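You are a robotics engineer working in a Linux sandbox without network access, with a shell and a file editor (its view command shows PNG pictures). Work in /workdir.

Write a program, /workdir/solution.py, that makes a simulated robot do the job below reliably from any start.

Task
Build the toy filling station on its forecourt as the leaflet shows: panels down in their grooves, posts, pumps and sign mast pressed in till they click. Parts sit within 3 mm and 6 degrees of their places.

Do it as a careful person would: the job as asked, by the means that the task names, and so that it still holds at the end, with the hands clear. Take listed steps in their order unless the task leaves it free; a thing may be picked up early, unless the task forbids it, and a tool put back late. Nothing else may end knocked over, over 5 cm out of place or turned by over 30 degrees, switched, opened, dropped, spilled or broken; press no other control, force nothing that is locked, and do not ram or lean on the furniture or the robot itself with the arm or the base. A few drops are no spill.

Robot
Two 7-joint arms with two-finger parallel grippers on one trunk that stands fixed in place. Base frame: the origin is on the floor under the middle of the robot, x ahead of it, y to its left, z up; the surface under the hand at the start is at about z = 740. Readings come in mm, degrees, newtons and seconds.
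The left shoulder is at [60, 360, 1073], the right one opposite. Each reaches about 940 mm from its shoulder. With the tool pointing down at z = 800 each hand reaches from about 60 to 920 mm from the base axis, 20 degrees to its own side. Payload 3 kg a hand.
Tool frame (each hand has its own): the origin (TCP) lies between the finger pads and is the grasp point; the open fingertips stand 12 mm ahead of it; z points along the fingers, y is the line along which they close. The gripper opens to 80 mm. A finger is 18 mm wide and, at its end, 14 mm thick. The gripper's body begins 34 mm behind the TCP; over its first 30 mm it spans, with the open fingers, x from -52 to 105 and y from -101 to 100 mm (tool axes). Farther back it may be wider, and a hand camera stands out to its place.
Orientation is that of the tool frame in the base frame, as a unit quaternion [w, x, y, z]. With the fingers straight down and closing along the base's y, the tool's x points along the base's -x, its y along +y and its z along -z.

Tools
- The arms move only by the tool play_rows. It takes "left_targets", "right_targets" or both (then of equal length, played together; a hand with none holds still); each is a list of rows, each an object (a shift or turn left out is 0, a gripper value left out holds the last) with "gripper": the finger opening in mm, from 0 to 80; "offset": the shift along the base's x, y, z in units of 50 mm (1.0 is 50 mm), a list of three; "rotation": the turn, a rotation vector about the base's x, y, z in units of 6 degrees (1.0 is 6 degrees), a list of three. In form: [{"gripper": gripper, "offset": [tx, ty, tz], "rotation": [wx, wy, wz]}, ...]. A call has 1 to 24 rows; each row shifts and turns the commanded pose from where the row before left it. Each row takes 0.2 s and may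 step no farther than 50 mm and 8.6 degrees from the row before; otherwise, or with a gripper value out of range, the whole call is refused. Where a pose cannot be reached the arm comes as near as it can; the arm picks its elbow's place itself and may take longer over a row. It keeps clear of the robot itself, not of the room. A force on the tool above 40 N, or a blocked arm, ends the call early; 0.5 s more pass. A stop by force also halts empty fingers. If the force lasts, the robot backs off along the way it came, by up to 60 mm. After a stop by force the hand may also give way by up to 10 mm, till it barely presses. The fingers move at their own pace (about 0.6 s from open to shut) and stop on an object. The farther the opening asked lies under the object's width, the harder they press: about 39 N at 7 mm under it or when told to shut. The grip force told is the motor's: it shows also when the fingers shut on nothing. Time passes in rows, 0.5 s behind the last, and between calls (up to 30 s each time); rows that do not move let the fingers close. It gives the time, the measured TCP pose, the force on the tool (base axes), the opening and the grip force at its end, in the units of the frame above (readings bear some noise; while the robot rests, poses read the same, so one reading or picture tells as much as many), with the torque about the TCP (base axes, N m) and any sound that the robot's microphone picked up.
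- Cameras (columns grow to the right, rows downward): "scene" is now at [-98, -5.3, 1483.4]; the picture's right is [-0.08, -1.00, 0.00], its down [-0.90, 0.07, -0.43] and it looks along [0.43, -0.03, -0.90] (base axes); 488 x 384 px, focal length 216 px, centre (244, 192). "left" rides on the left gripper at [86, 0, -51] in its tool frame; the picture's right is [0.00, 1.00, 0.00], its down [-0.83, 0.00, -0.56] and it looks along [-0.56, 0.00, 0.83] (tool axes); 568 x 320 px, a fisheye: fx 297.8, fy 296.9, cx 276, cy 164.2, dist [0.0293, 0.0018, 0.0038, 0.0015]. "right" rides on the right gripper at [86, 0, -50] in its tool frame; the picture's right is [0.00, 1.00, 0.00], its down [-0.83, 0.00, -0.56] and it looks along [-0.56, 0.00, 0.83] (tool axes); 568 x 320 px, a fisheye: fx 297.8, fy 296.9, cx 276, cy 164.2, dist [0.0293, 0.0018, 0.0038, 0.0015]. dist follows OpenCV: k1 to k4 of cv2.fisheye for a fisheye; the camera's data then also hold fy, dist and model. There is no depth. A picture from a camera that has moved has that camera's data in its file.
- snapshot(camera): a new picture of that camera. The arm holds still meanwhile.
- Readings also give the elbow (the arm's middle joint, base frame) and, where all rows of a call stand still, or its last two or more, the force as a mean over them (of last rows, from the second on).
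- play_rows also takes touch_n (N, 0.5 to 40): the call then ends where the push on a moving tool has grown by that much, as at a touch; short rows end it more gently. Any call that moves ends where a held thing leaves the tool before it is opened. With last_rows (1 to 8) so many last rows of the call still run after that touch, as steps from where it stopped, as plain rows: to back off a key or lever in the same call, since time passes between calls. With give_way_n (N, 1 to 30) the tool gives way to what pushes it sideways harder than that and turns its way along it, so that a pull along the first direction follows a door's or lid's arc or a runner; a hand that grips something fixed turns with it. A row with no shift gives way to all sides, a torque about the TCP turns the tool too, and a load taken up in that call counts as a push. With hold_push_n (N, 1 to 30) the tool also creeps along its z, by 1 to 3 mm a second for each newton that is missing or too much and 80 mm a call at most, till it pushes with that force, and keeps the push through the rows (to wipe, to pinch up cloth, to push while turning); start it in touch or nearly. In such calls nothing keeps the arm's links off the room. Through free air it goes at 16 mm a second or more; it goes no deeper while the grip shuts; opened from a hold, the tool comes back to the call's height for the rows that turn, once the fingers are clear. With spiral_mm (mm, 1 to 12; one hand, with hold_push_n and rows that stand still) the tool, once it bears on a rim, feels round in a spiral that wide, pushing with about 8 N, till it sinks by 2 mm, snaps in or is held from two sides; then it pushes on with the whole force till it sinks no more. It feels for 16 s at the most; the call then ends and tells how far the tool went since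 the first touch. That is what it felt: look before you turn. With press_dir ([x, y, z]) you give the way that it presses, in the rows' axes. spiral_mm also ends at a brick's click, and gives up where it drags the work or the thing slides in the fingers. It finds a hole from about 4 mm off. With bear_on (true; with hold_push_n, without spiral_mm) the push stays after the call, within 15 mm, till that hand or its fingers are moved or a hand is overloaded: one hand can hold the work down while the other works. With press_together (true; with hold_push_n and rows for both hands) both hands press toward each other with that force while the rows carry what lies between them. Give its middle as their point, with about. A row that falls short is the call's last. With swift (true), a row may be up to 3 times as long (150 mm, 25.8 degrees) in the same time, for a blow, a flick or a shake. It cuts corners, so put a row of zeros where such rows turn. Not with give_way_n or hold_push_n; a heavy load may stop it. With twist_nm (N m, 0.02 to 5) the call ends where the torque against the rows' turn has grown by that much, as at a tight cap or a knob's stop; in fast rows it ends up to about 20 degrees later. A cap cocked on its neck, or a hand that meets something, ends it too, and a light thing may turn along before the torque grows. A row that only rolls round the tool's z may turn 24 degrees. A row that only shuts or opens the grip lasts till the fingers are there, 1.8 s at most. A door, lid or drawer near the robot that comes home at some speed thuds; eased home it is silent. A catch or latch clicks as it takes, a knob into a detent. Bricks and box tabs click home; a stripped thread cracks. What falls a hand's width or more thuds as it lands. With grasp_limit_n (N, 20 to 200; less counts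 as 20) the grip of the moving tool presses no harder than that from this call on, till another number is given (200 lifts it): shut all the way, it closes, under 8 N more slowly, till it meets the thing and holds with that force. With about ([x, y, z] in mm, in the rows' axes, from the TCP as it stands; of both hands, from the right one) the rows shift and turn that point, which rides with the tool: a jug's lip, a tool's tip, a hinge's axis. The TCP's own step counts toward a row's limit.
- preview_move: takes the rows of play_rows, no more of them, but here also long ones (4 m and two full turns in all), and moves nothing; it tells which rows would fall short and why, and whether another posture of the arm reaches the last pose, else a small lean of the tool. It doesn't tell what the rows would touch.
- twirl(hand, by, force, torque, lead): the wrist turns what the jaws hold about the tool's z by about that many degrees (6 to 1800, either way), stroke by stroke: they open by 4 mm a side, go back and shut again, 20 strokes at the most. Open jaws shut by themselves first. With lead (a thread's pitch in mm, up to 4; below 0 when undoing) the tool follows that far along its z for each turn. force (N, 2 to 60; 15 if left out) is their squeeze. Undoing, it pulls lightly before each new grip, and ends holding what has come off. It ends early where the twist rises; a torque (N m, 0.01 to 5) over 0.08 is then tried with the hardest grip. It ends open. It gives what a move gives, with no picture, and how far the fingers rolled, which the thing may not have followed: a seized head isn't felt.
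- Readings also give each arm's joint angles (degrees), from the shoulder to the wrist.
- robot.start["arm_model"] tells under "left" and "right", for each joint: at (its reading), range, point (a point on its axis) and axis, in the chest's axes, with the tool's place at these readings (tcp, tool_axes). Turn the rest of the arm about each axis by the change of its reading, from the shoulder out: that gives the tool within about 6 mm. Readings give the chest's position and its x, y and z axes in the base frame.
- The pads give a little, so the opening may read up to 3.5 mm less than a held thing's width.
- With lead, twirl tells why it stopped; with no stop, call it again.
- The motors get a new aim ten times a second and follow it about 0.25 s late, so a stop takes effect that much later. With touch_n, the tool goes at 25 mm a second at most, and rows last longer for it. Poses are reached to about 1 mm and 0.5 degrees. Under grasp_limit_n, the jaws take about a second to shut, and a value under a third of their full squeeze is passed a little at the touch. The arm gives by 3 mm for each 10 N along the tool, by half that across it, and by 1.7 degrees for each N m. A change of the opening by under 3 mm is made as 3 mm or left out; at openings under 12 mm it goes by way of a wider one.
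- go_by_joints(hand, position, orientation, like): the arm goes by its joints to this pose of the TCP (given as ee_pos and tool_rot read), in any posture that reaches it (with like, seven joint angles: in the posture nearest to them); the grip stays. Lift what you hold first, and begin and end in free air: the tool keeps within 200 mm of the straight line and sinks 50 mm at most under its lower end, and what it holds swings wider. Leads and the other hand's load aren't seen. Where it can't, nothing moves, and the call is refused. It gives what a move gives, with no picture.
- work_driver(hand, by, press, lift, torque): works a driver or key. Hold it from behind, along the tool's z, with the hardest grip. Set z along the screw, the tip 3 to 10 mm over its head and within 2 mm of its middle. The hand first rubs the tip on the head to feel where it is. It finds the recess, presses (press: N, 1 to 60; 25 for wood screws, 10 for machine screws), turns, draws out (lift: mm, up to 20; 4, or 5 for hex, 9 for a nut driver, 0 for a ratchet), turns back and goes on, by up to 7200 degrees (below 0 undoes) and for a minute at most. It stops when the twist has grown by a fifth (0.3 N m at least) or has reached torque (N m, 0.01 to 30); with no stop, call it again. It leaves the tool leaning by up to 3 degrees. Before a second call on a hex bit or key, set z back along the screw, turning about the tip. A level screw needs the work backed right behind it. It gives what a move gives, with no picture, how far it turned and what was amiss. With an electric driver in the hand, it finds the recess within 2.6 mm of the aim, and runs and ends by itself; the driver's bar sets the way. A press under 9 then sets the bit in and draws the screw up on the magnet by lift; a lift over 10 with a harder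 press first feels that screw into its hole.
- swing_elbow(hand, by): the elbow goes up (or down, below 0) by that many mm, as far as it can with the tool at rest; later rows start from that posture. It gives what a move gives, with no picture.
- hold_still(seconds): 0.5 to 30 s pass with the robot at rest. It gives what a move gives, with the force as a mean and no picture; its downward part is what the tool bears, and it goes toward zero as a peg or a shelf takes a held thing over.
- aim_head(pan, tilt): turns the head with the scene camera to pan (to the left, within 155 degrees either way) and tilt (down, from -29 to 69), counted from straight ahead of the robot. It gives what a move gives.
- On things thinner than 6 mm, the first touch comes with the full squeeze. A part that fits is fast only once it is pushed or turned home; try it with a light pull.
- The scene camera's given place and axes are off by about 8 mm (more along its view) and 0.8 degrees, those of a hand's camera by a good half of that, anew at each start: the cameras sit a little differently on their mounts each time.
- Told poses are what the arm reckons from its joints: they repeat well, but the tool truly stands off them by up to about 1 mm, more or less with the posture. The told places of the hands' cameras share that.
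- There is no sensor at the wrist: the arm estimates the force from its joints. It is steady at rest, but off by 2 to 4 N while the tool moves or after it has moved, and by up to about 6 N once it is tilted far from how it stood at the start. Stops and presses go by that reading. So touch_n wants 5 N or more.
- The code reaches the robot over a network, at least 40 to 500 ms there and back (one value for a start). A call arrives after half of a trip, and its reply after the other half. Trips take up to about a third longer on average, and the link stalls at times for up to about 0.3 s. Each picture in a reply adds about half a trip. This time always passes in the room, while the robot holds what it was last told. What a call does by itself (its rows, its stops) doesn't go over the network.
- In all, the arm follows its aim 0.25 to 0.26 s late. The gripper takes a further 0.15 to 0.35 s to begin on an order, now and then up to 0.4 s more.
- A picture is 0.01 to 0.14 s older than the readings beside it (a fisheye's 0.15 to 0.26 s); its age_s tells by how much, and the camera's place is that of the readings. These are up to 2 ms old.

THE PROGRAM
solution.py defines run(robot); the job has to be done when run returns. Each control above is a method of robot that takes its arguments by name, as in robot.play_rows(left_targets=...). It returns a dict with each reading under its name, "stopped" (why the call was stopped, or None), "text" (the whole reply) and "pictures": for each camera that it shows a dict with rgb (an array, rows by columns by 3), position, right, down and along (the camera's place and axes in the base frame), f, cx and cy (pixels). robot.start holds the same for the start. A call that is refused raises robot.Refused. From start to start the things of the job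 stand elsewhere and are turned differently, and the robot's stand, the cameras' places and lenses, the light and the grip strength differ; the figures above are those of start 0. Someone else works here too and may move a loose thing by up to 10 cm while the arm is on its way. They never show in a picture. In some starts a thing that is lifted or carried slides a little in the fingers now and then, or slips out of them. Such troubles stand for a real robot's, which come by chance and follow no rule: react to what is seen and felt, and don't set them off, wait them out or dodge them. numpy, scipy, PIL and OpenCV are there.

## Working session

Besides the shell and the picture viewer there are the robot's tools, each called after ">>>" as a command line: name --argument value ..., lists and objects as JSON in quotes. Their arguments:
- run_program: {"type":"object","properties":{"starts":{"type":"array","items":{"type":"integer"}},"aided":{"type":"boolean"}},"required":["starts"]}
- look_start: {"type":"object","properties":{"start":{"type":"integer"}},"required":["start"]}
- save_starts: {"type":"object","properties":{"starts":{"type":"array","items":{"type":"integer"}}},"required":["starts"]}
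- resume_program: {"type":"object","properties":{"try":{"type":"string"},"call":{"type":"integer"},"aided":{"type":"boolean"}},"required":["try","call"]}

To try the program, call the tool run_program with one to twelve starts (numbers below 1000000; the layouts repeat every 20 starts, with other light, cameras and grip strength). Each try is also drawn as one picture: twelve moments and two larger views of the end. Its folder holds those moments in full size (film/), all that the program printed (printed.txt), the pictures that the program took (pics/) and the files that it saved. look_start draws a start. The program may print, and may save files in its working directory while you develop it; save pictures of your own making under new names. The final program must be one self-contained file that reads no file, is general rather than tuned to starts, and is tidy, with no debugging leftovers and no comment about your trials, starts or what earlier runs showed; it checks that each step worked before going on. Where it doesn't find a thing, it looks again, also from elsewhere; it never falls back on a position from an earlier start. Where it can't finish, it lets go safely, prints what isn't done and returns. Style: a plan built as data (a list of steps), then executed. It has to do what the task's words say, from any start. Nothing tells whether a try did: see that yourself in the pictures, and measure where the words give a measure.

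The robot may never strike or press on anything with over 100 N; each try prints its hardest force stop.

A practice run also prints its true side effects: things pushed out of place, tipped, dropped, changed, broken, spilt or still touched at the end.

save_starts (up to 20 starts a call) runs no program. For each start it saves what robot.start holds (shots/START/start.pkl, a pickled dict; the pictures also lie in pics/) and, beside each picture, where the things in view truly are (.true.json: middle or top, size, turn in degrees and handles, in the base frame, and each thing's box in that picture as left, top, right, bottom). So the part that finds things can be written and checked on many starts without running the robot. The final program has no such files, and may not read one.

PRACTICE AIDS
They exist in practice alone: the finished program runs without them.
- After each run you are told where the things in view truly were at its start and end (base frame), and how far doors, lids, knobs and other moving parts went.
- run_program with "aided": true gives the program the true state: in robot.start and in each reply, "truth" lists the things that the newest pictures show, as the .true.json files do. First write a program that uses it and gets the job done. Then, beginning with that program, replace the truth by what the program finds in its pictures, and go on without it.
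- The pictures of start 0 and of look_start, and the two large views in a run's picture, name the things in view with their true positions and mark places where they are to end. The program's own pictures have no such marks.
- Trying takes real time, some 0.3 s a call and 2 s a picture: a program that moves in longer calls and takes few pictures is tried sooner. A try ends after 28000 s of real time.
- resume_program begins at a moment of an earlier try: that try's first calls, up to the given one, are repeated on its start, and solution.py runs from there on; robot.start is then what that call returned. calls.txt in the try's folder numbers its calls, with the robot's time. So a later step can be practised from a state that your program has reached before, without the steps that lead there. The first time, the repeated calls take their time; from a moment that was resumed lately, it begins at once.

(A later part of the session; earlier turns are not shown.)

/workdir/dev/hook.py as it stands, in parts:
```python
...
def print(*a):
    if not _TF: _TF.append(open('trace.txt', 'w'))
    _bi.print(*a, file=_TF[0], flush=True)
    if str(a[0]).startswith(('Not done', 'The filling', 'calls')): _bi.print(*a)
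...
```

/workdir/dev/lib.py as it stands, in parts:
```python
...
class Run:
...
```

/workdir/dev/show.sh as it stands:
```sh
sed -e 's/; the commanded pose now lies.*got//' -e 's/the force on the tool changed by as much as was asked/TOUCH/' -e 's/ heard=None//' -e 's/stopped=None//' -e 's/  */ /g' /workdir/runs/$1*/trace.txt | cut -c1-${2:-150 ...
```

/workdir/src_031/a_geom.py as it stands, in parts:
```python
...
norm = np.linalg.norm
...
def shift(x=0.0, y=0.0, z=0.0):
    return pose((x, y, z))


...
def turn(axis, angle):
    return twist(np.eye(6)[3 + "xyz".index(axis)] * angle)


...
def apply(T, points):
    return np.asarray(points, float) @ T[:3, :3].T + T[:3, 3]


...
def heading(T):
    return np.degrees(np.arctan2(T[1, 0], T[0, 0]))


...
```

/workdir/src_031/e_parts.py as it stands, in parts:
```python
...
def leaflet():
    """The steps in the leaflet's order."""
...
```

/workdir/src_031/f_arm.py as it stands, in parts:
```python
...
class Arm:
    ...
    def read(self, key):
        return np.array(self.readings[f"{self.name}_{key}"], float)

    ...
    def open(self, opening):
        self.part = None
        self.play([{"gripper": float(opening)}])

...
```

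>>> run_program --starts '[312,313,314,315,316,317,318,319,321,323,324,325]' --aided true

```text
start 312: the program ran to its end; ended at 813 s after 553 calls; force stops 0; side effects: none; picture: runs/031_start312/film.png
truly, at the start (base frame, mm): red door panel middle [600.0, 250.0, 782.0], turned -90.0 degrees; blue window panel middle [600.0, 350.0, 782.0], turned -90.0 degrees; yellow wall panel middle [685.0, 250.0, 782.0], turned -90.0 degrees; red shop roof middle [585.0, -355.0, 762.0], turned 91.0 degrees; black toy ramp middle [438.0, 0.0, 758.0], turned -120.0 degrees; grooved post middle [510.0, 225.0, 792.0], turned -90.0 degrees; grooved post middle [510.0, 280.0, 792.0], turned -90.0 degrees; grooved post middle [510.0, 335.0, 792.0], turned -90.0 degrees; grooved post middle [510.0, 390.0, 792.0], turned -90.0 degrees; red toy fuel pump middle [458.0, -192.0, 758.0], turned -34.0 degrees; green toy fuel pump middle [436.0, -130.0, 758.0], turned 110.0 degrees; yellow sign mast middle [517.0, -175.0, 755.0], turned 66.0 degrees; toy forecourt middle [605.0, 34.0, 755.0], turned -90.0 degrees; filling station kit board middle [590.0, 20.0, 752.0], turned -90.0 degrees
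truly, at the end (base frame, mm): red door panel middle [610.0, 106.0, 796.0], turned -90.0 degrees; blue window panel middle [645.0, 142.0, 796.0], turned 0.0 degrees; yellow wall panel middle [682.0, 106.0, 796.0], turned -90.0 degrees; red shop roof middle [645.0, 106.0, 846.0], turned 90.0 degrees; black toy ramp middle [564.0, -103.0, 758.0], turned -90.0 degrees; grooved post middle [682.0, 143.0, 796.0], turned -90.0 degrees; grooved post middle [682.0, 71.0, 795.0], turned -90.0 degrees; grooved post middle [610.0, 143.0, 796.0], turned -90.0 degrees; grooved post middle [610.0, 71.0, 796.0], turned -91.0 degrees; red toy fuel pump middle [628.0, 11.0, 784.0], turned -90.0 degrees; green toy fuel pump middle [628.0, -45.0, 784.0], turned -90.0 degrees; yellow sign mast middle [678.0, -45.0, 805.0], turned 90.0 degrees; blue lead middle [520.0, 735.0, 742.0]
The filling station is built.
calls 553 cpu 77 wall 1321

start 313: the program ran to its end; ended at 823 s after 539 calls; force stops 0; side effects: none; picture: runs/031_start313/film.png
truly, at the start (base frame, mm): red door panel middle [450.0, 200.0, 782.0], turned -90.0 degrees; blue window panel middle [450.0, 300.0, 782.0], turned -90.0 degrees; yellow wall panel middle [535.0, 200.0, 782.0], turned -90.0 degrees; red shop roof middle [513.0, -456.0, 762.0], turned 75.0 degrees; black toy ramp middle [337.0, -192.0, 758.0], turned -77.0 degrees; grooved post middle [360.0, 175.0, 792.0], turned -90.0 degrees; grooved post middle [360.0, 230.0, 792.0], turned -90.0 degrees; grooved post middle [360.0, 285.0, 792.0], turned -90.0 degrees; grooved post middle [360.0, 340.0, 792.0], turned -90.0 degrees; red toy fuel pump middle [313.0, -69.0, 758.0], turned 155.0 degrees; green toy fuel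 pump middle [478.0, -291.0, 758.0], turned -47.0 degrees; yellow sign mast middle [396.0, -275.0, 755.0], turned 110.0 degrees; toy forecourt middle [455.0, -16.0, 755.0], turned -90.0 degrees; filling station kit board middle [440.0, -30.0, 752.0], turned -90.0 degrees; filling station leaflet middle [768.0, 52.0, 873.0], turned -94.0 degrees; red t-shirt middle [733.0, 452.0, 772.0], its own corners (two of the hem, then the upper outer ends) [[654.0, 447.0, 741.0], [726.0, 456.0, 741.0], [782.0, 353.0, 741.0], [678.0, 528.0, 741.0]], the middle of its top edge [816.0, 430.0, 745.0], 20% lying open
truly, at the end (base frame, mm): red door panel middle [459.0, 56.0, 796.0], turned -90.0 degrees; blue window panel middle [495.0, 92.0, 796.0], turned 0.0 degrees; yellow wall panel middle [532.0, 56.0, 796.0], turned -90.0 degrees; red shop roof middle [496.0, 55.0, 846.0], turned 90.0 degrees; black toy ramp middle [414.0, -153.0, 758.0], turned -90.0 degrees; grooved post middle [531.0, 92.0, 796.0], turned -90.0 degrees; grooved post middle [531.0, 20.0, 796.0], turned -90.0 degrees; grooved post middle [459.0, 92.0, 796.0], turned -90.0 degrees; grooved post middle [459.0, 20.0, 796.0], turned -180.0 degrees; red toy fuel pump middle [477.0, -40.0, 784.0], turned 90.0 degrees; green toy fuel pump middle [478.0, -96.0, 784.0], turned -90.0 degrees; yellow sign mast middle [528.0, -96.0, 805.0], turned -90.0 degrees; blue plug middle [487.0, 662.0, 746.0], turned -90.0 degrees; red t-shirt middle [733.0, 452.0, 772.0], its own corners (two of the hem, then the upper outer ends) [[654.0, 447.0, 741.0], [726.0, 456.0, 741.0], [782.0, 353.0, 741.0], [678.0, 528.0, 741.0]], the middle of its top edge [816.0, 430.0, 745.0], 20% lying open; blue lead middle [370.0, 685.0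, 742.0]; blue plug middle [487.0, 708.0, 746.0], turned -90.0 degrees
The filling station is built.
calls 539 cpu 77 wall 1309

start 314: the program ran to its end; ended at 983 s after 597 calls; force stops 0; side effects: none; picture: runs/031_start314/film.png
truly, at the start (base frame, mm): red door panel middle [550.0, 250.0, 782.0], turned -90.0 degrees; blue window panel middle [550.0, 350.0, 782.0], turned -90.0 degrees; yellow wall panel middle [635.0, 250.0, 782.0], turned -90.0 degrees; red shop roof middle [658.0, -372.0, 762.0], turned 125.0 degrees; black toy ramp middle [663.0, -155.0, 758.0], turned -7.0 degrees; grooved post middle [460.0, 225.0, 792.0], turned -90.0 degrees; grooved post middle [460.0, 280.0, 792.0], turned -90.0 degrees; grooved post middle [460.0, 335.0, 792.0], turned -90.0 degrees; grooved post middle [460.0, 390.0, 792.0], turned -90.0 degrees; red toy fuel pump middle [399.0, -106.0, 758.0], turned 100.0 degrees; green toy fuel pump middle [492.0, -164.0, 758.0], turned -151.0 degrees; yellow sign mast middle [575.0, -149.0, 755.0], turned -151.0 degrees; toy forecourt middle [555.0, 34.0, 755.0], turned -90.0 degrees; filling station kit board middle [540.0, 20.0, 752.0], turned -90.0 degrees; red t-shirt middle [833.0, 501.0, 772.0], its own corners (two of the hem, then the upper outer ends) [[754.0, 496.0, 741.0], [826.0, 506.0, 741.0], [882.0, 403.0, 741.0], [778.0, 578.0, 741.0]], the middle of its top edge [916.0, 479.0, 745.0], 20% lying open; filling station leaflet middle [858.0, 53.0, 873.0], turned -98.0 degrees
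truly, at the end (base frame, mm): red door panel middle [559.0, 106.0, 796.0], turned -90.0 degrees; blue window panel middle [596.0, 142.0, 796.0], turned 0.0 degrees; yellow wall panel middle [632.0, 105.0, 796.0], turned -90.0 degrees; red shop roof middle [596.0, 105.0, 846.0], turned 90.0 degrees; black toy ramp middle [514.0, -104.0, 758.0], turned -89.0 degrees; grooved post middle [632.0, 142.0, 796.0], turned -90.0 degrees; grooved post middle [632.0, 70.0, 796.0], turned -90.0 degrees; grooved post middle [560.0, 142.0, 796.0], turned -90.0 degrees; grooved post middle [560.0, 70.0, 796.0], turned -90.0 degrees; red toy fuel pump middle [578.0, 10.0, 784.0], turned 90.0 degrees; green toy fuel pump middle [578.0, -46.0, 784.0], turned -90.0 degrees; yellow sign mast middle [628.0, -46.0, 805.0], turned 90.0 degrees; blue lead middle [471.0, 735.0, 742.0]; blue plug middle [587.0, 712.0, 746.0], turned -90.0 degrees
The filling station is built.
calls 597 cpu 79 wall 1496

start 315: the program ran to its end; ended at 982 s after 581 calls; force stops 0; side effects: none; picture: runs/031_start315/film.png
truly, at the start (base frame, mm): red door panel middle [600.0, 250.0, 782.0], turned -90.0 degrees; blue window panel middle [600.0, 350.0, 782.0], turned -90.0 degrees; yellow wall panel middle [685.0, 250.0, 782.0], turned -90.0 degrees; red shop roof middle [652.0, -404.0, 762.0], turned 40.0 degrees; black toy ramp middle [464.0, -34.0, 758.0], turned 23.0 degrees; grooved post middle [510.0, 225.0, 792.0], turned -90.0 degrees; grooved post middle [510.0, 280.0, 792.0], turned -90.0 degrees; grooved post middle [510.0, 335.0, 792.0], turned -90.0 degrees; grooved post middle [510.0, 390.0, 792.0], turned -90.0 degrees; red toy fuel pump middle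 [433.0, -276.0, 758.0], turned -11.0 degrees; green toy fuel pump middle [575.0, -186.0, 758.0], turned -16.0 degrees; yellow sign mast middle [644.0, -165.0, 755.0], turned 142.0 degrees; toy forecourt middle [605.0, 34.0, 755.0], turned -90.0 degrees; filling station kit board middle [590.0, 20.0, 752.0], turned -90.0 degrees
truly, at the end (base frame, mm): red door panel middle [609.0, 107.0, 797.0], turned -90.0 degrees; blue window panel middle [645.0, 143.0, 796.0], turned 1.0 degrees; yellow wall panel middle [681.0, 107.0, 796.0], turned -90.0 degrees; red shop roof middle [645.0, 106.0, 846.0], turned 90.0 degrees; black toy ramp middle [565.0, -103.0, 758.0], turned -90.0 degrees; grooved post middle [681.0, 143.0, 796.0], turned -92.0 degrees; grooved post middle [681.0, 71.0, 796.0], turned -89.0 degrees; grooved post middle [609.0, 142.0, 796.0], turned -90.0 degrees; grooved post middle [609.0, 70.0, 796.0], turned -90.0 degrees; red toy fuel pump middle [627.0, 10.0, 784.0], turned -89.0 degrees; green toy fuel pump middle [628.0, -46.0, 784.0], turned -90.0 degrees; yellow sign mast middle [678.0, -45.0, 805.0], turned 91.0 degrees; blue lead middle [520.0, 735.0, 742.0]; blue plug middle [637.0, 712.0, 746.0], turned -90.0 degrees
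The filling station is built.
calls 581 cpu 81 wall 1485

start 316: the program ran to its end; ended at 899 s after 599 calls; force stops 0; side effects: none; picture: runs/031_start316/film.png
truly, at the start (base frame, mm): red door panel middle [600.0, 200.0, 782.0], turned -90.0 degrees; blue window panel middle [600.0, 300.0, 782.0], turned -90.0 degrees; yellow wall panel middle [685.0, 200.0, 782.0], turned -90.0 degrees; red shop roof middle [617.0, -416.0, 762.0], turned -165.0 degrees; black toy ramp middle [426.0, -36.0, 758.0], turned 169.0 degrees; grooved post middle [510.0, 175.0, 792.0], turned -90.0 degrees; grooved post middle [510.0, 230.0, 792.0], turned -90.0 degrees; grooved post middle [510.0, 285.0, 792.0], turned -90.0 degrees; grooved post middle [510.0, 340.0, 792.0], turned -90.0 degrees; red toy fuel pump middle [502.0, -184.0, 758.0], turned 124.0 degrees; green toy fuel pump middle [640.0, -203.0, 758.0], turned 136.0 degrees; yellow sign mast middle [593.0, -329.0, 755.0], turned 128.0 degrees; toy forecourt middle [605.0, -16.0, 755.0], turned -90.0 degrees; filling station kit board middle [590.0, -30.0, 752.0], turned -90.0 degrees; filling station leaflet middle [918.0, -8.0, 873.0], turned -100.0 degrees
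truly, at the end (base frame, mm): red door panel middle [610.0, 56.0, 796.0], turned -89.0 degrees; blue window panel middle [646.0, 92.0, 796.0], turned -179.0 degrees; yellow wall panel middle [681.0, 56.0, 796.0], turned -90.0 degrees; red shop roof middle [646.0, 55.0, 846.0], turned -90.0 degrees; black toy ramp middle [563.0, -153.0, 758.0], turned -90.0 degrees; grooved post middle [682.0, 92.0, 796.0], turned -90.0 degrees; grooved post middle [682.0, 20.0, 796.0], turned -90.0 degrees; grooved post middle [610.0, 92.0, 796.0], turned -90.0 degrees; grooved post middle [610.0, 20.0, 796.0], turned -89.0 degrees; red toy fuel pump middle [628.0, -40.0, 784.0], turned 90.0 degrees; green toy fuel pump middle [628.0, -96.0, 784.0], turned -90.0 degrees; yellow sign mast middle [678.0, -96.0, 805.0], turned -90.0 degrees; blue lead middle [520.0, 685.0, 742.0]
The filling station is built.
calls 599 cpu 78 wall 1403

start 317: the program ran to its end; ended at 819 s after 533 calls; force stops 0; side effects: none; picture: runs/031_start317/film.png
truly, at the start (base frame, mm): red door panel middle [450.0, 300.0, 782.0], turned -90.0 degrees; blue window panel middle [450.0, 400.0, 782.0], turned -90.0 degrees; yellow wall panel middle [535.0, 300.0, 782.0], turned -90.0 degrees; red shop roof middle [468.0, -299.0, 762.0], turned 99.0 degrees; black toy ramp middle [278.0, 94.0, 758.0], turned -26.0 degrees; grooved post middle [360.0, 275.0, 792.0], turned -90.0 degrees; grooved post middle [360.0, 330.0, 792.0], turned -90.0 degrees; grooved post middle [360.0, 385.0, 792.0], turned -90.0 degrees; grooved post middle [360.0, 440.0, 792.0], turned -90.0 degrees; red toy fuel pump middle [292.0, 0.0, 758.0], turned 119.0 degrees; green toy fuel pump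 middle [537.0, -111.0, 758.0], turned 143.0 degrees; yellow sign mast middle [475.0, -59.0, 755.0], turned 71.0 degrees; toy forecourt middle [455.0, 84.0, 755.0], turned -90.0 degrees; filling station kit board middle [440.0, 70.0, 752.0], turned -90.0 degrees; filling station leaflet middle [765.0, 112.0, 873.0], turned -100.0 degrees
truly, at the end (base frame, mm): red door panel middle [459.0, 155.0, 796.0], turned -90.0 degrees; blue window panel middle [494.0, 191.0, 796.0], turned -180.0 degrees; yellow wall panel middle [531.0, 155.0, 796.0], turned -90.0 degrees; red shop roof middle [495.0, 156.0, 846.0], turned 90.0 degrees; black toy ramp middle [413.0, -54.0, 758.0], turned -90.0 degrees; grooved post middle [531.0, 191.0, 796.0], turned -90.0 degrees; grooved post middle [531.0, 119.0, 796.0], turned -90.0 degrees; grooved post middle [459.0, 191.0, 796.0], turned -180.0 degrees; grooved post middle [459.0, 119.0, 796.0], turned -90.0 degrees; red toy fuel pump middle [477.0, 59.0, 784.0], turned 90.0 degrees; green toy fuel pump middle [477.0, 3.0, 784.0], turned -90.0 degrees; yellow sign mast middle [527.0, 3.0, 805.0], turned -89.0 degrees; blue plug middle [487.0, 762.0, 746.0], turned -90.0 degrees; red t-shirt middle [733.0, 551.0, 772.0], its own corners (two of the hem, then the upper outer ends) [[654.0, 546.0, 741.0], [726.0, 556.0, 741.0], [782.0, 453.0, 741.0], [678.0, 628.0, 741.0]], the middle of its top edge [816.0, 529.0, 745.0], 20% lying open; blue lead middle [371.0, 785.0, 742.0]; blue plug middle [487.0, 808.0, 746.0], turned -90.0 degrees
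The filling station is built.
calls 533 cpu 73 wall 1300

start 318: the program ran to its end; ended at 921 s after 530 calls; force stops 0; side effects: none; picture: runs/031_start318/film.png
truly, at the start (base frame, mm): red door panel middle [450.0, 300.0, 782.0], turned -90.0 degrees; blue window panel middle [450.0, 400.0, 782.0], turned -90.0 degrees; yellow wall panel middle [535.0, 300.0, 782.0], turned -90.0 degrees; red shop roof middle [460.0, -331.0, 762.0], turned 120.0 degrees; black toy ramp middle [431.0, -88.0, 758.0], turned 71.0 degrees; grooved post middle [360.0, 275.0, 792.0], turned -90.0 degrees; grooved post middle [360.0, 330.0, 792.0], turned -90.0 degrees; grooved post middle [360.0, 385.0, 792.0], turned -90.0 degrees; grooved post middle [360.0, 440.0, 792.0], turned -90.0 degrees; red toy fuel pump middle [352.0, -120.0, 758.0], turned -105.0 degrees; green toy fuel pump middle [284.0, -175.0, 758.0], turned 38.0 degrees; yellow sign mast middle [566.0, -191.0, 755.0], turned -94.0 degrees; filling station leaflet middle [770.0, 65.0, 873.0], turned -100.0 degrees; toy forecourt middle [455.0, 84.0, 755.0], turned -90.0 degrees; red t-shirt middle [733.0, 551.0, 772.0], its own corners (two of the hem, then the upper outer ends) [[654.0, 546.0, 741.0], [726.0, 556.0, 741.0], [782.0, 453.0, 741.0], [678.0, 628.0, 741.0]], the middle of its top edge [816.0, 529.0, 745.0], 20% lying open; filling station kit board middle [440.0, 70.0, 752.0], turned -90.0 degrees
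truly, at the end (base frame, mm): red door panel middle [459.0, 156.0, 796.0], turned -90.0 degrees; blue window panel middle [496.0, 192.0, 796.0], turned 179.0 degrees; yellow wall panel middle [531.0, 156.0, 796.0], turned -90.0 degrees; red shop roof middle [496.0, 156.0, 846.0], turned 90.0 degrees; black toy ramp middle [414.0, -53.0, 758.0], turned -90.0 degrees; grooved post middle [532.0, 192.0, 796.0], turned -90.0 degrees; grooved post middle [532.0, 120.0, 796.0], turned -90.0 degrees; grooved post middle [460.0, 192.0, 796.0], turned -90.0 degrees; grooved post middle [460.0, 120.0, 796.0], turned -90.0 degrees; red toy fuel pump middle [478.0, 60.0, 784.0], turned 90.0 degrees; green toy fuel pump middle [477.0, 4.0, 784.0], turned -90.0 degrees; yellow sign mast middle [527.0, 4.0, 805.0], turned -90.0 degrees; blue plug middle [487.0, 762.0, 746.0], turned -90.0 degrees; red t-shirt middle [733.0, 551.0, 772.0], its own corners (two of the hem, then the upper outer ends) [[654.0, 546.0, 741.0], [726.0, 556.0, 741.0], [782.0, 453.0, 741.0], [678.0, 628.0, 741.0]], the middle of its top edge [816.0, 529.0, 745.0], 20% lying open; blue lead middle [371.0, 785.0, 742.0]; blue plug middle [487.0, 808.0, 746.0], turned -90.0 degrees
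The filling station is built.
calls 530 cpu 72 wall 1439

start 319: the program ran to its end; ended at 841 s after 561 calls; force stops 0; side effects: none; picture: runs/031_start319/film.png
truly, at the start (base frame, mm): red door panel middle [550.0, 250.0, 782.0], turned -90.0 degrees; blue window panel middle [550.0, 350.0, 782.0], turned -90.0 degrees; yellow wall panel middle [635.0, 250.0, 782.0], turned -90.0 degrees; red shop roof middle [550.0, -387.0, 762.0], turned -148.0 degrees; black toy ramp middle [380.0, -102.0, 758.0], turned -27.0 degrees; grooved post middle [460.0, 225.0, 792.0], turned -90.0 degrees; grooved post middle [460.0, 280.0, 792.0], turned -90.0 degrees; grooved post middle [460.0, 335.0, 792.0], turned -90.0 degrees; grooved post middle [460.0, 390.0, 792.0], turned -90.0 degrees; red toy fuel pump middle [420.0, -187.0, 758.0], turned 133.0 degrees; green toy fuel pump middle [508.0, -117.0, 758.0], turned -80.0 degrees; yellow sign mast middle [374.0, -269.0, 755.0], turned 136.0 degrees; filling station leaflet middle [833.0, -28.0, 873.0], turned -92.0 degrees; red t-shirt middle [833.0, 502.0, 772.0], its own corners (two of the hem, then the upper outer ends) [[754.0, 497.0, 741.0], [826.0, 506.0, 741.0], [882.0, 403.0, 741.0], [778.0, 578.0, 741.0]], the middle of its top edge [916.0, 480.0, 745.0], 20% lying open; toy forecourt middle [555.0, 34.0, 755.0], turned -90.0 degrees; filling station kit board middle [540.0, 20.0, 752.0], turned -90.0 degrees
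truly, at the end (base frame, mm): red door panel middle [559.0, 106.0, 796.0], turned -90.0 degrees; blue window panel middle [595.0, 142.0, 796.0], turned 0.0 degrees; yellow wall panel middle [631.0, 106.0, 796.0], turned -90.0 degrees; red shop roof middle [596.0, 106.0, 846.0], turned -90.0 degrees; black toy ramp middle [514.0, -103.0, 758.0], turned -90.0 degrees; grooved post middle [631.0, 142.0, 796.0], turned -89.0 degrees; grooved post middle [631.0, 70.0, 796.0], turned -90.0 degrees; grooved post middle [559.0, 142.0, 796.0], turned -89.0 degrees; grooved post middle [559.0, 70.0, 796.0], turned -90.0 degrees; red toy fuel pump middle [577.0, 10.0, 784.0], turned -89.0 degrees; green toy fuel pump middle [578.0, -46.0, 784.0], turned -90.0 degrees; yellow sign mast middle [628.0, -46.0, 805.0], turned 90.0 degrees; blue lead middle [470.0, 735.0, 742.0]; blue plug middle [587.0, 712.0, 746.0], turned -90.0 degrees
The filling station is built.
calls 561 cpu 84 wall 1344

start 321: the program ran to its end; ended at 1171 s after 708 calls; force stops 0; side effects: none; picture: runs/031_start321/film.png
truly, at the start (base frame, mm): red door panel middle [700.0, 250.0, 782.0], turned -90.0 degrees; blue window panel middle [700.0, 350.0, 782.0], turned -90.0 degrees; yellow wall panel middle [785.0, 250.0, 782.0], turned -90.0 degrees; red shop roof middle [591.0, -345.0, 762.0], turned 72.0 degrees; black toy ramp middle [704.0, -189.0, 758.0], turned -172.0 degrees; grooved post middle [610.0, 225.0, 792.0], turned -90.0 degrees; grooved post middle [610.0, 280.0, 792.0], turned -90.0 degrees; grooved post middle [610.0, 335.0, 792.0], turned -90.0 degrees; grooved post middle [610.0, 390.0, 792.0], turned -90.0 degrees; red toy fuel pump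 middle [665.0, -253.0, 758.0], turned -180.0 degrees; green toy fuel pump middle [785.0, -136.0, 758.0], turned -97.0 degrees; yellow sign mast middle [668.0, -109.0, 755.0], turned 91.0 degrees; toy forecourt middle [705.0, 34.0, 755.0], turned -90.0 degrees; filling station kit board middle [690.0, 20.0, 752.0], turned -90.0 degrees
truly, at the end (base frame, mm): red door panel middle [709.0, 106.0, 796.0], turned -90.0 degrees; blue window panel middle [745.0, 141.0, 796.0], turned 180.0 degrees; yellow wall panel middle [781.0, 106.0, 797.0], turned -90.0 degrees; red shop roof middle [745.0, 106.0, 846.0], turned 90.0 degrees; black toy ramp middle [663.0, -103.0, 758.0], turned -90.0 degrees; grooved post middle [781.0, 70.0, 796.0], turned -90.0 degrees; grooved post middle [709.0, 142.0, 796.0], turned 0.0 degrees; grooved post middle [709.0, 70.0, 796.0], turned -90.0 degrees; red toy fuel pump middle [727.0, 10.0, 784.0], turned -90.0 degrees; green toy fuel pump middle [727.0, -46.0, 784.0], turned -90.0 degrees; yellow sign mast middle [777.0, -46.0, 805.0], turned 90.0 degrees
The filling station is built.
calls 708 cpu 175 wall 1753

start 323: the program ran to its end; ended at 1002 s after 599 calls; force stops 0; side effects: none; picture: runs/031_start323/film.png
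truly, at the start (base frame, mm): red door panel middle [500.0, 150.0, 782.0], turned -90.0 degrees; blue window panel middle [500.0, 250.0, 782.0], turned -90.0 degrees; yellow wall panel middle [585.0, 150.0, 782.0], turned -90.0 degrees; red shop roof middle [626.0, -449.0, 762.0], turned -21.0 degrees; black toy ramp middle [326.0, -241.0, 758.0], turned 21.0 degrees; grooved post middle [410.0, 125.0, 792.0], turned -90.0 degrees; grooved post middle [410.0, 180.0, 792.0], turned -90.0 degrees; grooved post middle [410.0, 235.0, 792.0], turned -90.0 degrees; grooved post middle [410.0, 290.0, 792.0], turned -90.0 degrees; red toy fuel pump middle [609.0, -243.0, 758.0], turned -122.0 degrees; green toy fuel pump middle [419.0, -253.0, 758.0], turned -76.0 degrees; yellow sign mast middle [540.0, -280.0, 755.0], turned 140.0 degrees; toy forecourt middle [505.0, -66.0, 755.0], turned -90.0 degrees; filling station kit board middle [490.0, -80.0, 752.0], turned -90.0 degrees; filling station leaflet middle [799.0, 20.0, 873.0], turned -89.0 degrees
truly, at the end (base frame, mm): red door panel middle [510.0, 5.0, 796.0], turned -90.0 degrees; blue window panel middle [545.0, 41.0, 796.0], turned 0.0 degrees; yellow wall panel middle [582.0, 6.0, 796.0], turned -90.0 degrees; red shop roof middle [546.0, 6.0, 846.0], turned 90.0 degrees; black toy ramp middle [464.0, -203.0, 758.0], turned -90.0 degrees; grooved post middle [581.0, 42.0, 796.0], turned -90.0 degrees; grooved post middle [581.0, -30.0, 796.0], turned -90.0 degrees; grooved post middle [509.0, 42.0, 796.0], turned -90.0 degrees; grooved post middle [510.0, -30.0, 796.0], turned -90.0 degrees; red toy fuel pump middle [528.0, -90.0, 784.0], turned -90.0 degrees; green toy fuel pump middle [528.0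, -146.0, 784.0], turned -90.0 degrees; yellow sign mast middle [578.0, -146.0, 805.0], turned -90.0 degrees; blue plug middle [537.0, 612.0, 746.0], turned -90.0 degrees; blue lead middle [420.0, 635.0, 742.0]; blue plug middle [537.0, 658.0, 746.0], turned -90.0 degrees; red t-shirt middle [783.0, 402.0, 772.0], its own corners (two of the hem, then the upper outer ends) [[704.0, 397.0, 741.0], [776.0, 406.0, 741.0], [832.0, 303.0, 741.0], [728.0, 478.0, 741.0]], the middle of its top edge [866.0, 380.0, 745.0], 20% lying open
The filling station is built.
calls 599 cpu 93 wall 1508

start 324: the program ran to its end; ended at 943 s after 549 calls; force stops 0; side effects: none; picture: runs/031_start324/film.png
truly, at the start (base frame, mm): red door panel middle [500.0, 200.0, 782.0], turned -90.0 degrees; blue window panel middle [500.0, 300.0, 782.0], turned -90.0 degrees; yellow wall panel middle [585.0, 200.0, 782.0], turned -90.0 degrees; red shop roof middle [552.0, -426.0, 762.0], turned 14.0 degrees; black toy ramp middle [360.0, -260.0, 758.0], turned 97.0 degrees; grooved post middle [410.0, 175.0, 792.0], turned -90.0 degrees; grooved post middle [410.0, 230.0, 792.0], turned -90.0 degrees; grooved post middle [410.0, 285.0, 792.0], turned -90.0 degrees; grooved post middle [410.0, 340.0, 792.0], turned -90.0 degrees; red toy fuel pump middle [336.0, -138.0, 758.0], turned 95.0 degrees; green toy fuel pump middle [553.0, -204.0, 758.0], turned -86.0 degrees; yellow sign mast middle [454.0, -191.0, 755.0], turned -134.0 degrees; filling station leaflet middle [800.0, -83.0, 873.0], turned -83.0 degrees; red t-shirt middle [783.0, 452.0, 772.0], its own corners (two of the hem, then the upper outer ends) [[704.0, 447.0, 741.0], [776.0, 456.0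, 741.0], [832.0, 353.0, 741.0], [728.0, 528.0, 741.0]], the middle of its top edge [866.0, 430.0, 745.0], 20% lying open; toy forecourt middle [505.0, -16.0, 755.0], turned -90.0 degrees; filling station kit board middle [490.0, -30.0, 752.0], turned -90.0 degrees
truly, at the end (base frame, mm): red door panel middle [510.0, 56.0, 796.0], turned -90.0 degrees; blue window panel middle [546.0, 92.0, 796.0], turned 0.0 degrees; yellow wall panel middle [581.0, 55.0, 796.0], turned -90.0 degrees; red shop roof middle [546.0, 55.0, 846.0], turned 90.0 degrees; black toy ramp middle [464.0, -154.0, 758.0], turned -90.0 degrees; grooved post middle [581.0, 92.0, 796.0], turned -90.0 degrees; grooved post middle [582.0, 20.0, 796.0], turned -90.0 degrees; grooved post middle [509.0, 92.0, 796.0], turned -90.0 degrees; grooved post middle [510.0, 20.0, 796.0], turned -90.0 degrees; red toy fuel pump middle [528.0, -40.0, 784.0], turned 90.0 degrees; green toy fuel pump middle [528.0, -96.0, 784.0], turned -90.0 degrees; yellow sign mast middle [578.0, -96.0, 805.0], turned 90.0 degrees; blue lead middle [420.0, 685.0, 742.0]; red t-shirt middle [783.0, 452.0, 772.0], its own corners (two of the hem, then the upper outer ends) [[704.0, 447.0, 741.0], [776.0, 456.0, 741.0], [832.0, 353.0, 741.0], [728.0, 528.0, 741.0]], the middle of its top edge [866.0, 430.0, 745.0], 20% lying open
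The filling station is built.
calls 549 cpu 76 wall 1474

start 325: the program ran to its end; ended at 942 s after 607 calls; force stops 0; side effects: none; picture: runs/031_start325/film.png
truly, at the start (base frame, mm): red door panel middle [500.0, 250.0, 782.0], turned -90.0 degrees; blue window panel middle [500.0, 350.0, 782.0], turned -90.0 degrees; yellow wall panel middle [585.0, 250.0, 782.0], turned -90.0 degrees; red shop roof middle [638.0, -340.0, 762.0], turned -68.0 degrees; black toy ramp middle [512.0, -269.0, 758.0], turned 174.0 degrees; grooved post middle [410.0, 225.0, 792.0], turned -90.0 degrees; grooved post middle [410.0, 280.0, 792.0], turned -90.0 degrees; grooved post middle [410.0, 335.0, 792.0], turned -90.0 degrees; grooved post middle [410.0, 390.0, 792.0], turned -90.0 degrees; red toy fuel pump middle [330.0, 55.0, 758.0], turned -39.0 degrees; green toy fuel pump middle [550.0, -128.0, 758.0], turned 68.0 degrees; yellow sign mast middle [430.0, -282.0, 755.0], turned 167.0 degrees; filling station leaflet middle [827.0, 78.0, 873.0], turned -104.0 degrees; red t-shirt middle [783.0, 502.0, 772.0], its own corners (two of the hem, then the upper outer ends) [[704.0, 497.0, 741.0], [776.0, 506.0, 741.0], [832.0, 403.0, 741.0], [728.0, 578.0, 741.0]], the middle of its top edge [866.0, 480.0, 745.0], 20% lying open; toy forecourt middle [505.0, 34.0, 755.0], turned -90.0 degrees; filling station kit board middle [490.0, 20.0, 752.0], turned -90.0 degrees
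truly, at the end (base frame, mm): red door panel middle [509.0, 106.0, 796.0], turned -91.0 degrees; blue window panel middle [546.0, 142.0, 796.0], turned 0.0 degrees; yellow wall panel middle [582.0, 106.0, 796.0], turned -90.0 degrees; red shop roof middle [545.0, 106.0, 846.0], turned -90.0 degrees; black toy ramp middle [464.0, -103.0, 758.0], turned -90.0 degrees; grooved post middle [581.0, 142.0, 796.0], turned -90.0 degrees; grooved post middle [581.0, 70.0, 796.0], turned -90.0 degrees; grooved post middle [509.0, 142.0, 795.0], turned -90.0 degrees; grooved post middle [509.0, 70.0, 796.0], turned -90.0 degrees; red toy fuel pump middle [527.0, 10.0, 784.0], turned 90.0 degrees; green toy fuel pump middle [527.0, -46.0, 784.0], turned -90.0 degrees; yellow sign mast middle [577.0, -46.0, 805.0], turned -90.0 degrees; blue plug middle [537.0, 712.0, 746.0], turned -90.0 degrees; blue lead middle [420.0, 735.0, 742.0]; blue plug middle [537.0, 758.0, 746.0], turned -90.0 degrees; red t-shirt middle [783.0, 502.0, 772.0], its own corners (two of the hem, then the upper outer ends) [[704.0, 497.0, 741.0], [776.0, 506.0, 741.0], [832.0, 403.0, 741.0], [728.0, 578.0, 741.0]], the middle of its top edge [866.0, 480.0, 745.0], 20% lying open
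The filling station is built.
calls 607 cpu 84 wall 1511
```

```bash
cd /workdir && cat > dev/judge.py <<'EOF'
"""Judges logged runs by the last true poses seen: worst distance, yaw and tilt, and the clicks."""
import sys; A=sys.argv[1:]
exec(open('/workdir/dev/lib.py').read())
KEY = ['post']*4+['wall','window','door','roof','mast','red toy','green toy','ramp']
for run in sorted(r for r in os.listdir('runs') if r.startswith(A[0])):
    R=Run(run); seen=[t for c in R.log for t in (c[2].get('truth') or [])][::-1]
    f=next(t for t in seen if 'forecourt' in t['name']); court=shift(f['centre'][0],f['centre'][1]+5.7,762)@turn('z',f['yaw'])
    rows=[]
    for p,k in zip(leaflet(),KEY):
        at=court@p.place; m=apply(at,p.shape.middle)
        t=next((t for t in seen if k in t['name'] and (k!='post' or norm(m-t['centre'])<30)),None)
        if t is None: rows.append((999,0,0,p.name)); continue
        per=360/len(p.twins); rows.append((norm(m-t['centre']),abs((t['yaw']-heading(at)+per/2)%per-per/2),t['tilt'],p.name))
    H=' '.join(str(c[2].get('heard')) for c in R.log if c[0]!='snapshot'); w=[max(rows,key=lambda r:r[i]) for i in range(3)]
    ok=w[0][0]<3 and w[1][1]<6 and w[2][2]<6 and H.count('snap')-H.count('pop')==7
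    print(run,'OK ' if ok else 'BAD',f'{w[0][0]:.1f}mm({w[0][3]}) yaw {w[1][1]:.0f} tilt {w[2][2]}({w[2][3]}) snaps',H.count('snap'),'pops',H.count('pop'))
EOF
python dev/judge.py 031; python dev/brief.py 031 | sed 's/The filling station is built. | //'; grep -h "TURNED" runs/031*/trace.txt
```

```text
031_start312 OK  1.6mm(roof) yaw 1 tilt 0(post 1) snaps 7 pops 0
031_start313 OK  1.6mm(roof) yaw 0 tilt 0(post 1) snaps 7 pops 0
031_start314 OK  1.2mm(roof) yaw 1 tilt 0(post 1) snaps 7 pops 0
031_start315 OK  1.9mm(ramp) yaw 2 tilt 0(post 1) snaps 9 pops 2
031_start316 OK  1.2mm(roof) yaw 1 tilt 0(post 1) snaps 7 pops 0
031_start317 OK  1.6mm(roof) yaw 1 tilt 0(post 1) snaps 8 pops 1
031_start318 OK  1.1mm(red door) yaw 1 tilt 0(post 1) snaps 7 pops 0
031_start319 OK  1.4mm(roof) yaw 1 tilt 0(post 1) snaps 7 pops 0
031_start321 OK  1.0mm(roof) yaw 0 tilt 0(post 1) snaps 7 pops 0
031_start323 OK  1.3mm(blue window) yaw 0 tilt 0(post 1) snaps 7 pops 0
031_start324 OK  1.3mm(yellow wall) yaw 0 tilt 0(post 1) snaps 7 pops 0
031_start325 OK  1.1mm(yellow wall) yaw 1 tilt 0(post 1) snaps 8 pops 1
# 031_start312 calls 553 cpu 77 wall 1321
   green pump:  (looks 3, stops 0)
# 031_start313 calls 539 cpu 77 wall 1309
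   survey: insp 0.87 e1 x2 (looks 0, stops 0)
   red pump:  (looks 3, stops 0)
# 031_start314 calls 597 cpu 79 wall 1496
   red pump: insp 0.84 e1 (looks 3, stops 0)
   ramp:  (looks 4, stops 0)
# 031_start315 calls 581 cpu 81 wall 1485
   survey: insp 0.74 e0 (looks 0, stops 0)
   blue window: pop@276 x2 (looks 3, stops 1)
   red pump:  (looks 3, stops 0)
# 031_start316 calls 599 cpu 78 wall 1403
   survey: insp 0.72 e0 (looks 0, stops 0)
   sign mast:  (looks 3, stops 0)
   red pump:  (looks 3, stops 0)
   green pump:  (looks 3, stops 0)
# 031_start317 calls 533 cpu 73 wall 1300
   survey: insp 0.71 e0 (looks 0, stops 0)
   red door: pop@290 (looks 1, stops 0)
# 031_start318 calls 530 cpu 72 wall 1439
# 031_start319 calls 561 cpu 84 wall 1344
   survey: insp 0.13 e466 (looks 0, stops 0)
   sign mast:  (looks 3, stops 0)
   green pump:  (looks 3, stops 0)
# 031_start321 calls 708 cpu 175 wall 1753
   survey: insp 0.92 e0 (looks 0, stops 0)
   post 3: it slipped out of the fingers; insp 0.74 e1 x3; drag@157; insp 0.49 e166 x9; detour@218 (looks 2, stops 0)
   red pump:  (looks 4, stops 0)
# 031_start323 calls 599 cpu 93 wall 1508
   survey: insp 0.69 e1 (looks 0, stops 0)
   sign mast:  (looks 3, stops 0)
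   red pump: it slipped out of the fingers; insp 0.85 e1 (looks 2, stops 0)
   ramp: it slipped out of the fingers; insp 0.68 e1 (looks 1, stops 0)
# 031_start324 calls 549 cpu 76 wall 1474
# 031_start325 calls 607 cpu 84 wall 1511
   survey: insp 0.95 e1 x3 (looks 0, stops 0)
   red door: pop@318 (looks 3, stops 2)
   sign mast:  (looks 3, stops 0)
   red pump:  (looks 3, stops 0)
   [46] TURNED OVER in g sign mast 0.38 -> 0.67
   [49] TURNED OVER in g red pump 0.29 -> 0.82
   [49] TURNED OVER in g red pump 0.46 -> 0.66
   [49] TURNED OVER in g red pump 0.24 -> 0.82
   [49] TURNED OVER in g green pump 0.26 -> 0.51
   [49] TURNED OVER in g ramp 0.62 -> 0.83
   [51] TURNED OVER in g ramp 0.65 -> 0.79
   [51] TURNED OVER in g ramp 0.47 -> 0.61
   [46] TURNED OVER in g green pump 0.19 -> 0.70
   [46] TURNED OVER in g green pump 0.23 -> 0.72
   [44] TURNED OVER in g sign mast 0.35 -> 0.51
   [44] TURNED OVER in g red pump 0.26 -> 0.78
   [44] TURNED OVER in g green pump 0.28 -> 0.67
   [47] TURNED OVER in g ramp 0.65 -> 0.76
   [46] TURNED OVER in g green pump 0.33 -> 0.84
   [49] TURNED OVER in g ramp 0.50 -> 0.78
   [46] TURNED OVER in g red pump 0.24 -> 0.79
   [46] TURNED OVER in g ramp 0.60 -> 0.77
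   [49] TURNED OVER in g green pump 0.28 -> 0.73
   [55] TURNED OVER in g sign mast 0.00 -> 0.52
   [55] TURNED OVER in g sign mast 0.00 -> 0.57
   [55] TURNED OVER in g ramp 0.00 -> 0.61
   [55] TURNED OVER in g ramp 0.00 -> 0.79
   [55] TURNED OVER in g ramp 0.42 -> 0.56
   [52] TURNED OVER in g red pump 0.30 -> 0.86
   [52] TURNED OVER in g ramp 0.55 -> 0.74
   [190] TURNED OVER in g post 3 0.00 -> 0.51
   [199] TURNED OVER in g post 3 0.00 -> 0.56
   [199] TURNED OVER in g post 3 0.00 -> 0.61
   [52] TURNED OVER in g red pump 0.30 -> 0.81
   [55] TURNED OVER in g ramp 0.00 -> 0.65
   [55] TURNED OVER in g ramp 0.59 -> 0.72
   [44] TURNED OVER in g green pump 0.24 -> 0.66
   [398] TURNED OVER in g ramp 0.54 -> 0.76
   [58] TURNED OVER in g green pump 0.16 -> 0.61
   [61] TURNED OVER in g ramp 0.64 -> 0.82
   [61] TURNED OVER in g red pump 0.35 -> 0.77
```

```bash
cd /workdir && sh dev/show.sh 031_start321 150 | awk '/== post 3/,/== post 4/' | head -90
```

```text
== post 3 198.5
 [138] route 0.8s l w16.0 at[ 0. 0. 59.] lean0 yaw-90 c0.1+0.0 -> l w16.0 at[ 0. 0. 59.] lean0 yaw-91 c0.1+0.0 
 [143] refit_lying post 4 0.59 v=1 n=1 [612. 391. 792.] err 2 tilt 1/0 d=131
 [143] refit_lying post 4 0.59 v=1 n=5 [612. 391. 792.] err 2 tilt 1/0 d=131
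 [151] play_rows stopped=stopped in row 9 (left hand): the held thing left the tool; the commanded pose is now the measured one heard=thud
 [151] LOST post 3 placed=False
post 3: it slipped out of the fingers
 [157] refit_lying post 3 0.74 v=2 n=8 [724. 193. 761.] err 1 tilt 99/99 d=273
 [157] NO ROUTE
 [157] drag l w0.0 at[ -5. -26. 31.] lean0 yaw-20 c0.1+1.4 [ 41.41 154.55 0. ] [724. 193. 761.]
 [161] play_rows stopped=stopped in row 9 (left hand): TOUCH
 [167] LOST post 3 placed=False
 [173] refit_lying post 3 0.49 v=2 n=7 [890. 258. 748.] err 166 tilt 90/0 d=340
 [173] refit_lying post 3 0.49 v=2 n=7 [890. 257. 748.] err 166 tilt 91/0 d=341
 [179] refit_lying post 3 0.40 v=2 n=7 [897. 227. 748.] err 152 tilt 91/0 d=225
 [179] refit_lying post 3 0.48 v=2 n=7 [898. 230. 751.] err 153 tilt 90/0 d=224
 [182] refit_lying post 3 0.00 v=1 n=1 [733. 193. 756.] err 12 tilt 90/99 d=306
 [182] refit_lying post 3 0.00 v=1 n=1 [613. 284. 791.] err 106 tilt 0/0 d=234
 [182] refit_lying post 3 0.00 v=1 n=1 [613. 126. 756.] err 130 tilt 90/99 d=316
 [182] refit_lying post 3 0.26 v=1 n=1 [615. 330. 791.] err 61 tilt 1/0 d=237
 [182] refit_lying post 3 0.33 v=1 n=1 [731. 195. 756.] err 10 tilt 90/99 d=305
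 [182] refit_lying post 3 0.37 v=1 n=1 [719. -0. 770.] err 97 tilt 90/0 d=399
 [185] refit_lying post 3 0.56 v=1 n=1 [993. 82. 748.] err 218 tilt 90/0 d=384
 [185] refit_lying post 3 0.52 v=1 n=1 [995. 302. 748.] err 271 tilt 90/0 d=356
 [185] refit_lying post 3 0.52 v=1 n=1 [940. 90. 748.] err 167 tilt 89/0 d=346
 [185] refit_lying post 3 0.48 v=1 n=1 [944. 141. 748.] err 170 tilt 90/0 d=330
 [190] refit_lying post 3 0.53 v=1 n=1 [536. 388. 756.] err 82 tilt 90/0 d=297
 [190] refit_lying post 3 0.54 v=1 n=1 [537. 386. 756.] err 81 tilt 90/0 d=297
 [190] refit_lying post 3 0.54 v=1 n=1 [612. 333. 791.] err 58 tilt 1/0 d=277
 [190] refit_lying post 3 0.56 v=1 n=1 [535. 371. 756.] err 85 tilt 89/0 d=302
 [190] refit_lying post 3 0.00 v=1 n=1 [737. 191. 756.] err 15 tilt 90/99 d=414
 [190] TURNED OVER in g post 3 0.00 -> 0.51
 [190] refit_lying post 3 0.51 v=1 n=1 [612. 293. 793.] err 97 tilt 178/0 d=299
 [196] refit_lying post 3 0.51 v=2 n=7 [536. 385. 756.] err 83 tilt 90/0 d=225
 [196] refit_lying post 3 0.54 v=2 n=7 [536. 385. 756.] err 83 tilt 90/0 d=224
 [199] TURNED OVER in g post 3 0.00 -> 0.56
 [199] refit_lying post 3 0.56 v=1 n=1 [537. 353. 752.] err 91 tilt 89/0 d=286
 [199] TURNED OVER in g post 3 0.00 -> 0.61
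 [199] refit_lying post 3 0.46 v=1 n=1 [533. 390. 786.] err 78 tilt 0/0 d=265
 [199] refit_lying post 3 0.41 v=1 n=1 [541. 366. 756.] err 82 tilt 90/0 d=287
 [199] refit_lying post 3 0.50 v=1 n=1 [530. 393. 786.] err 80 tilt 2/0 d=266
 [199] refit_lying post 3 0.46 v=1 n=1 [541. 364. 756.] err 82 tilt 90/0 d=286
 [205] refit_lying post 3 0.52 v=2 n=7 [536. 374. 756.] err 84 tilt 90/0 d=226
 [205] refit_lying post 3 0.59 v=2 n=7 [536. 373. 756.] err 84 tilt 90/0 d=226
 [210] refit_lying post 3 0.00 v=1 n=1 [723. 194. 756.] err 6 tilt 90/99 d=305
 [210] refit_lying post 3 0.52 v=1 n=1 [949. 120. 748.] err 177 tilt 90/0 d=435
 [210] refit_lying post 3 0.57 v=1 n=1 [953. 125. 748.] err 179 tilt 90/0 d=438
 [210] refit_lying post 3 0.55 v=1 n=1 [960. 171. 748.] err 187 tilt 90/0 d=455
 [210] refit_lying post 3 0.55 v=1 n=1 [953. 165. 748.] err 180 tilt 91/0 d=448
 [218] refit_lying post 3 0.58 v=2 n=7 [724. 196. 765.] err 4 tilt 88/99 d=214
 [218] refit_lying post 3 0.73 v=2 n=7 [724. 195. 760.] err 2 tilt 93/99 d=218
 [218] NO ROUTE
 [218] detour l w16.0 at[ 0. 11. 23.] lean7 yaw-78 c0.8+1.6 -> l w16.0 at[ 0. 11. 23.] lean10 yaw-90 c1.7+0.0 [566.89 90.45 766.35]
 [231] play_rows stopped=stopped in row 21 (left hand): TOUCH
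 [234] LOST post 3 placed=False
 [240] refit_lying post 3 0.79 v=2 n=7 [567. 101. 756.] err 1 tilt 90/90 d=266
 [240] route 5.1s r w16.0 at[ 0. 6. 14.] lean1 yaw90 c0.7+0.3 -> l w16.0 at[ 0. 0. 59.] lean0 yaw-1 c1.1+0.0 meet [ 684. -130. 929.]
 [252] route 2.0s -> l w16.0 at[ 0. 0. 59.] lean0 yaw-1 c1.1+0.0 meet [ 684. -130. 930.]
 [259] held 0.84/111 moved [ 1.4 -0.17 -0.37 0.28 0.79 -0.19] gap 15.4
 [272] vantage yaw75 lean26 d318
 [277] held 0.77/65 0.65/120 moved [-0.55 0.38 0.9 -0.18 -0.79 0.02] gap 15.8
 [288] push h=4.4 nose [-0.19 0.22] [-0.08 0.1 0.24] F [-0.5 -0.5 2.5] 
 [289] push h=1.4 nose [-0.18 0.32] [-0.08 0.1 0.24] F [ 0.4 -1. 2.5] 
 [292] play_rows heard=snap
 [299] sits [ 0.21 -0.22 -0.8 -0.58 -0.24 -0.93]
== post 4 568.2
```

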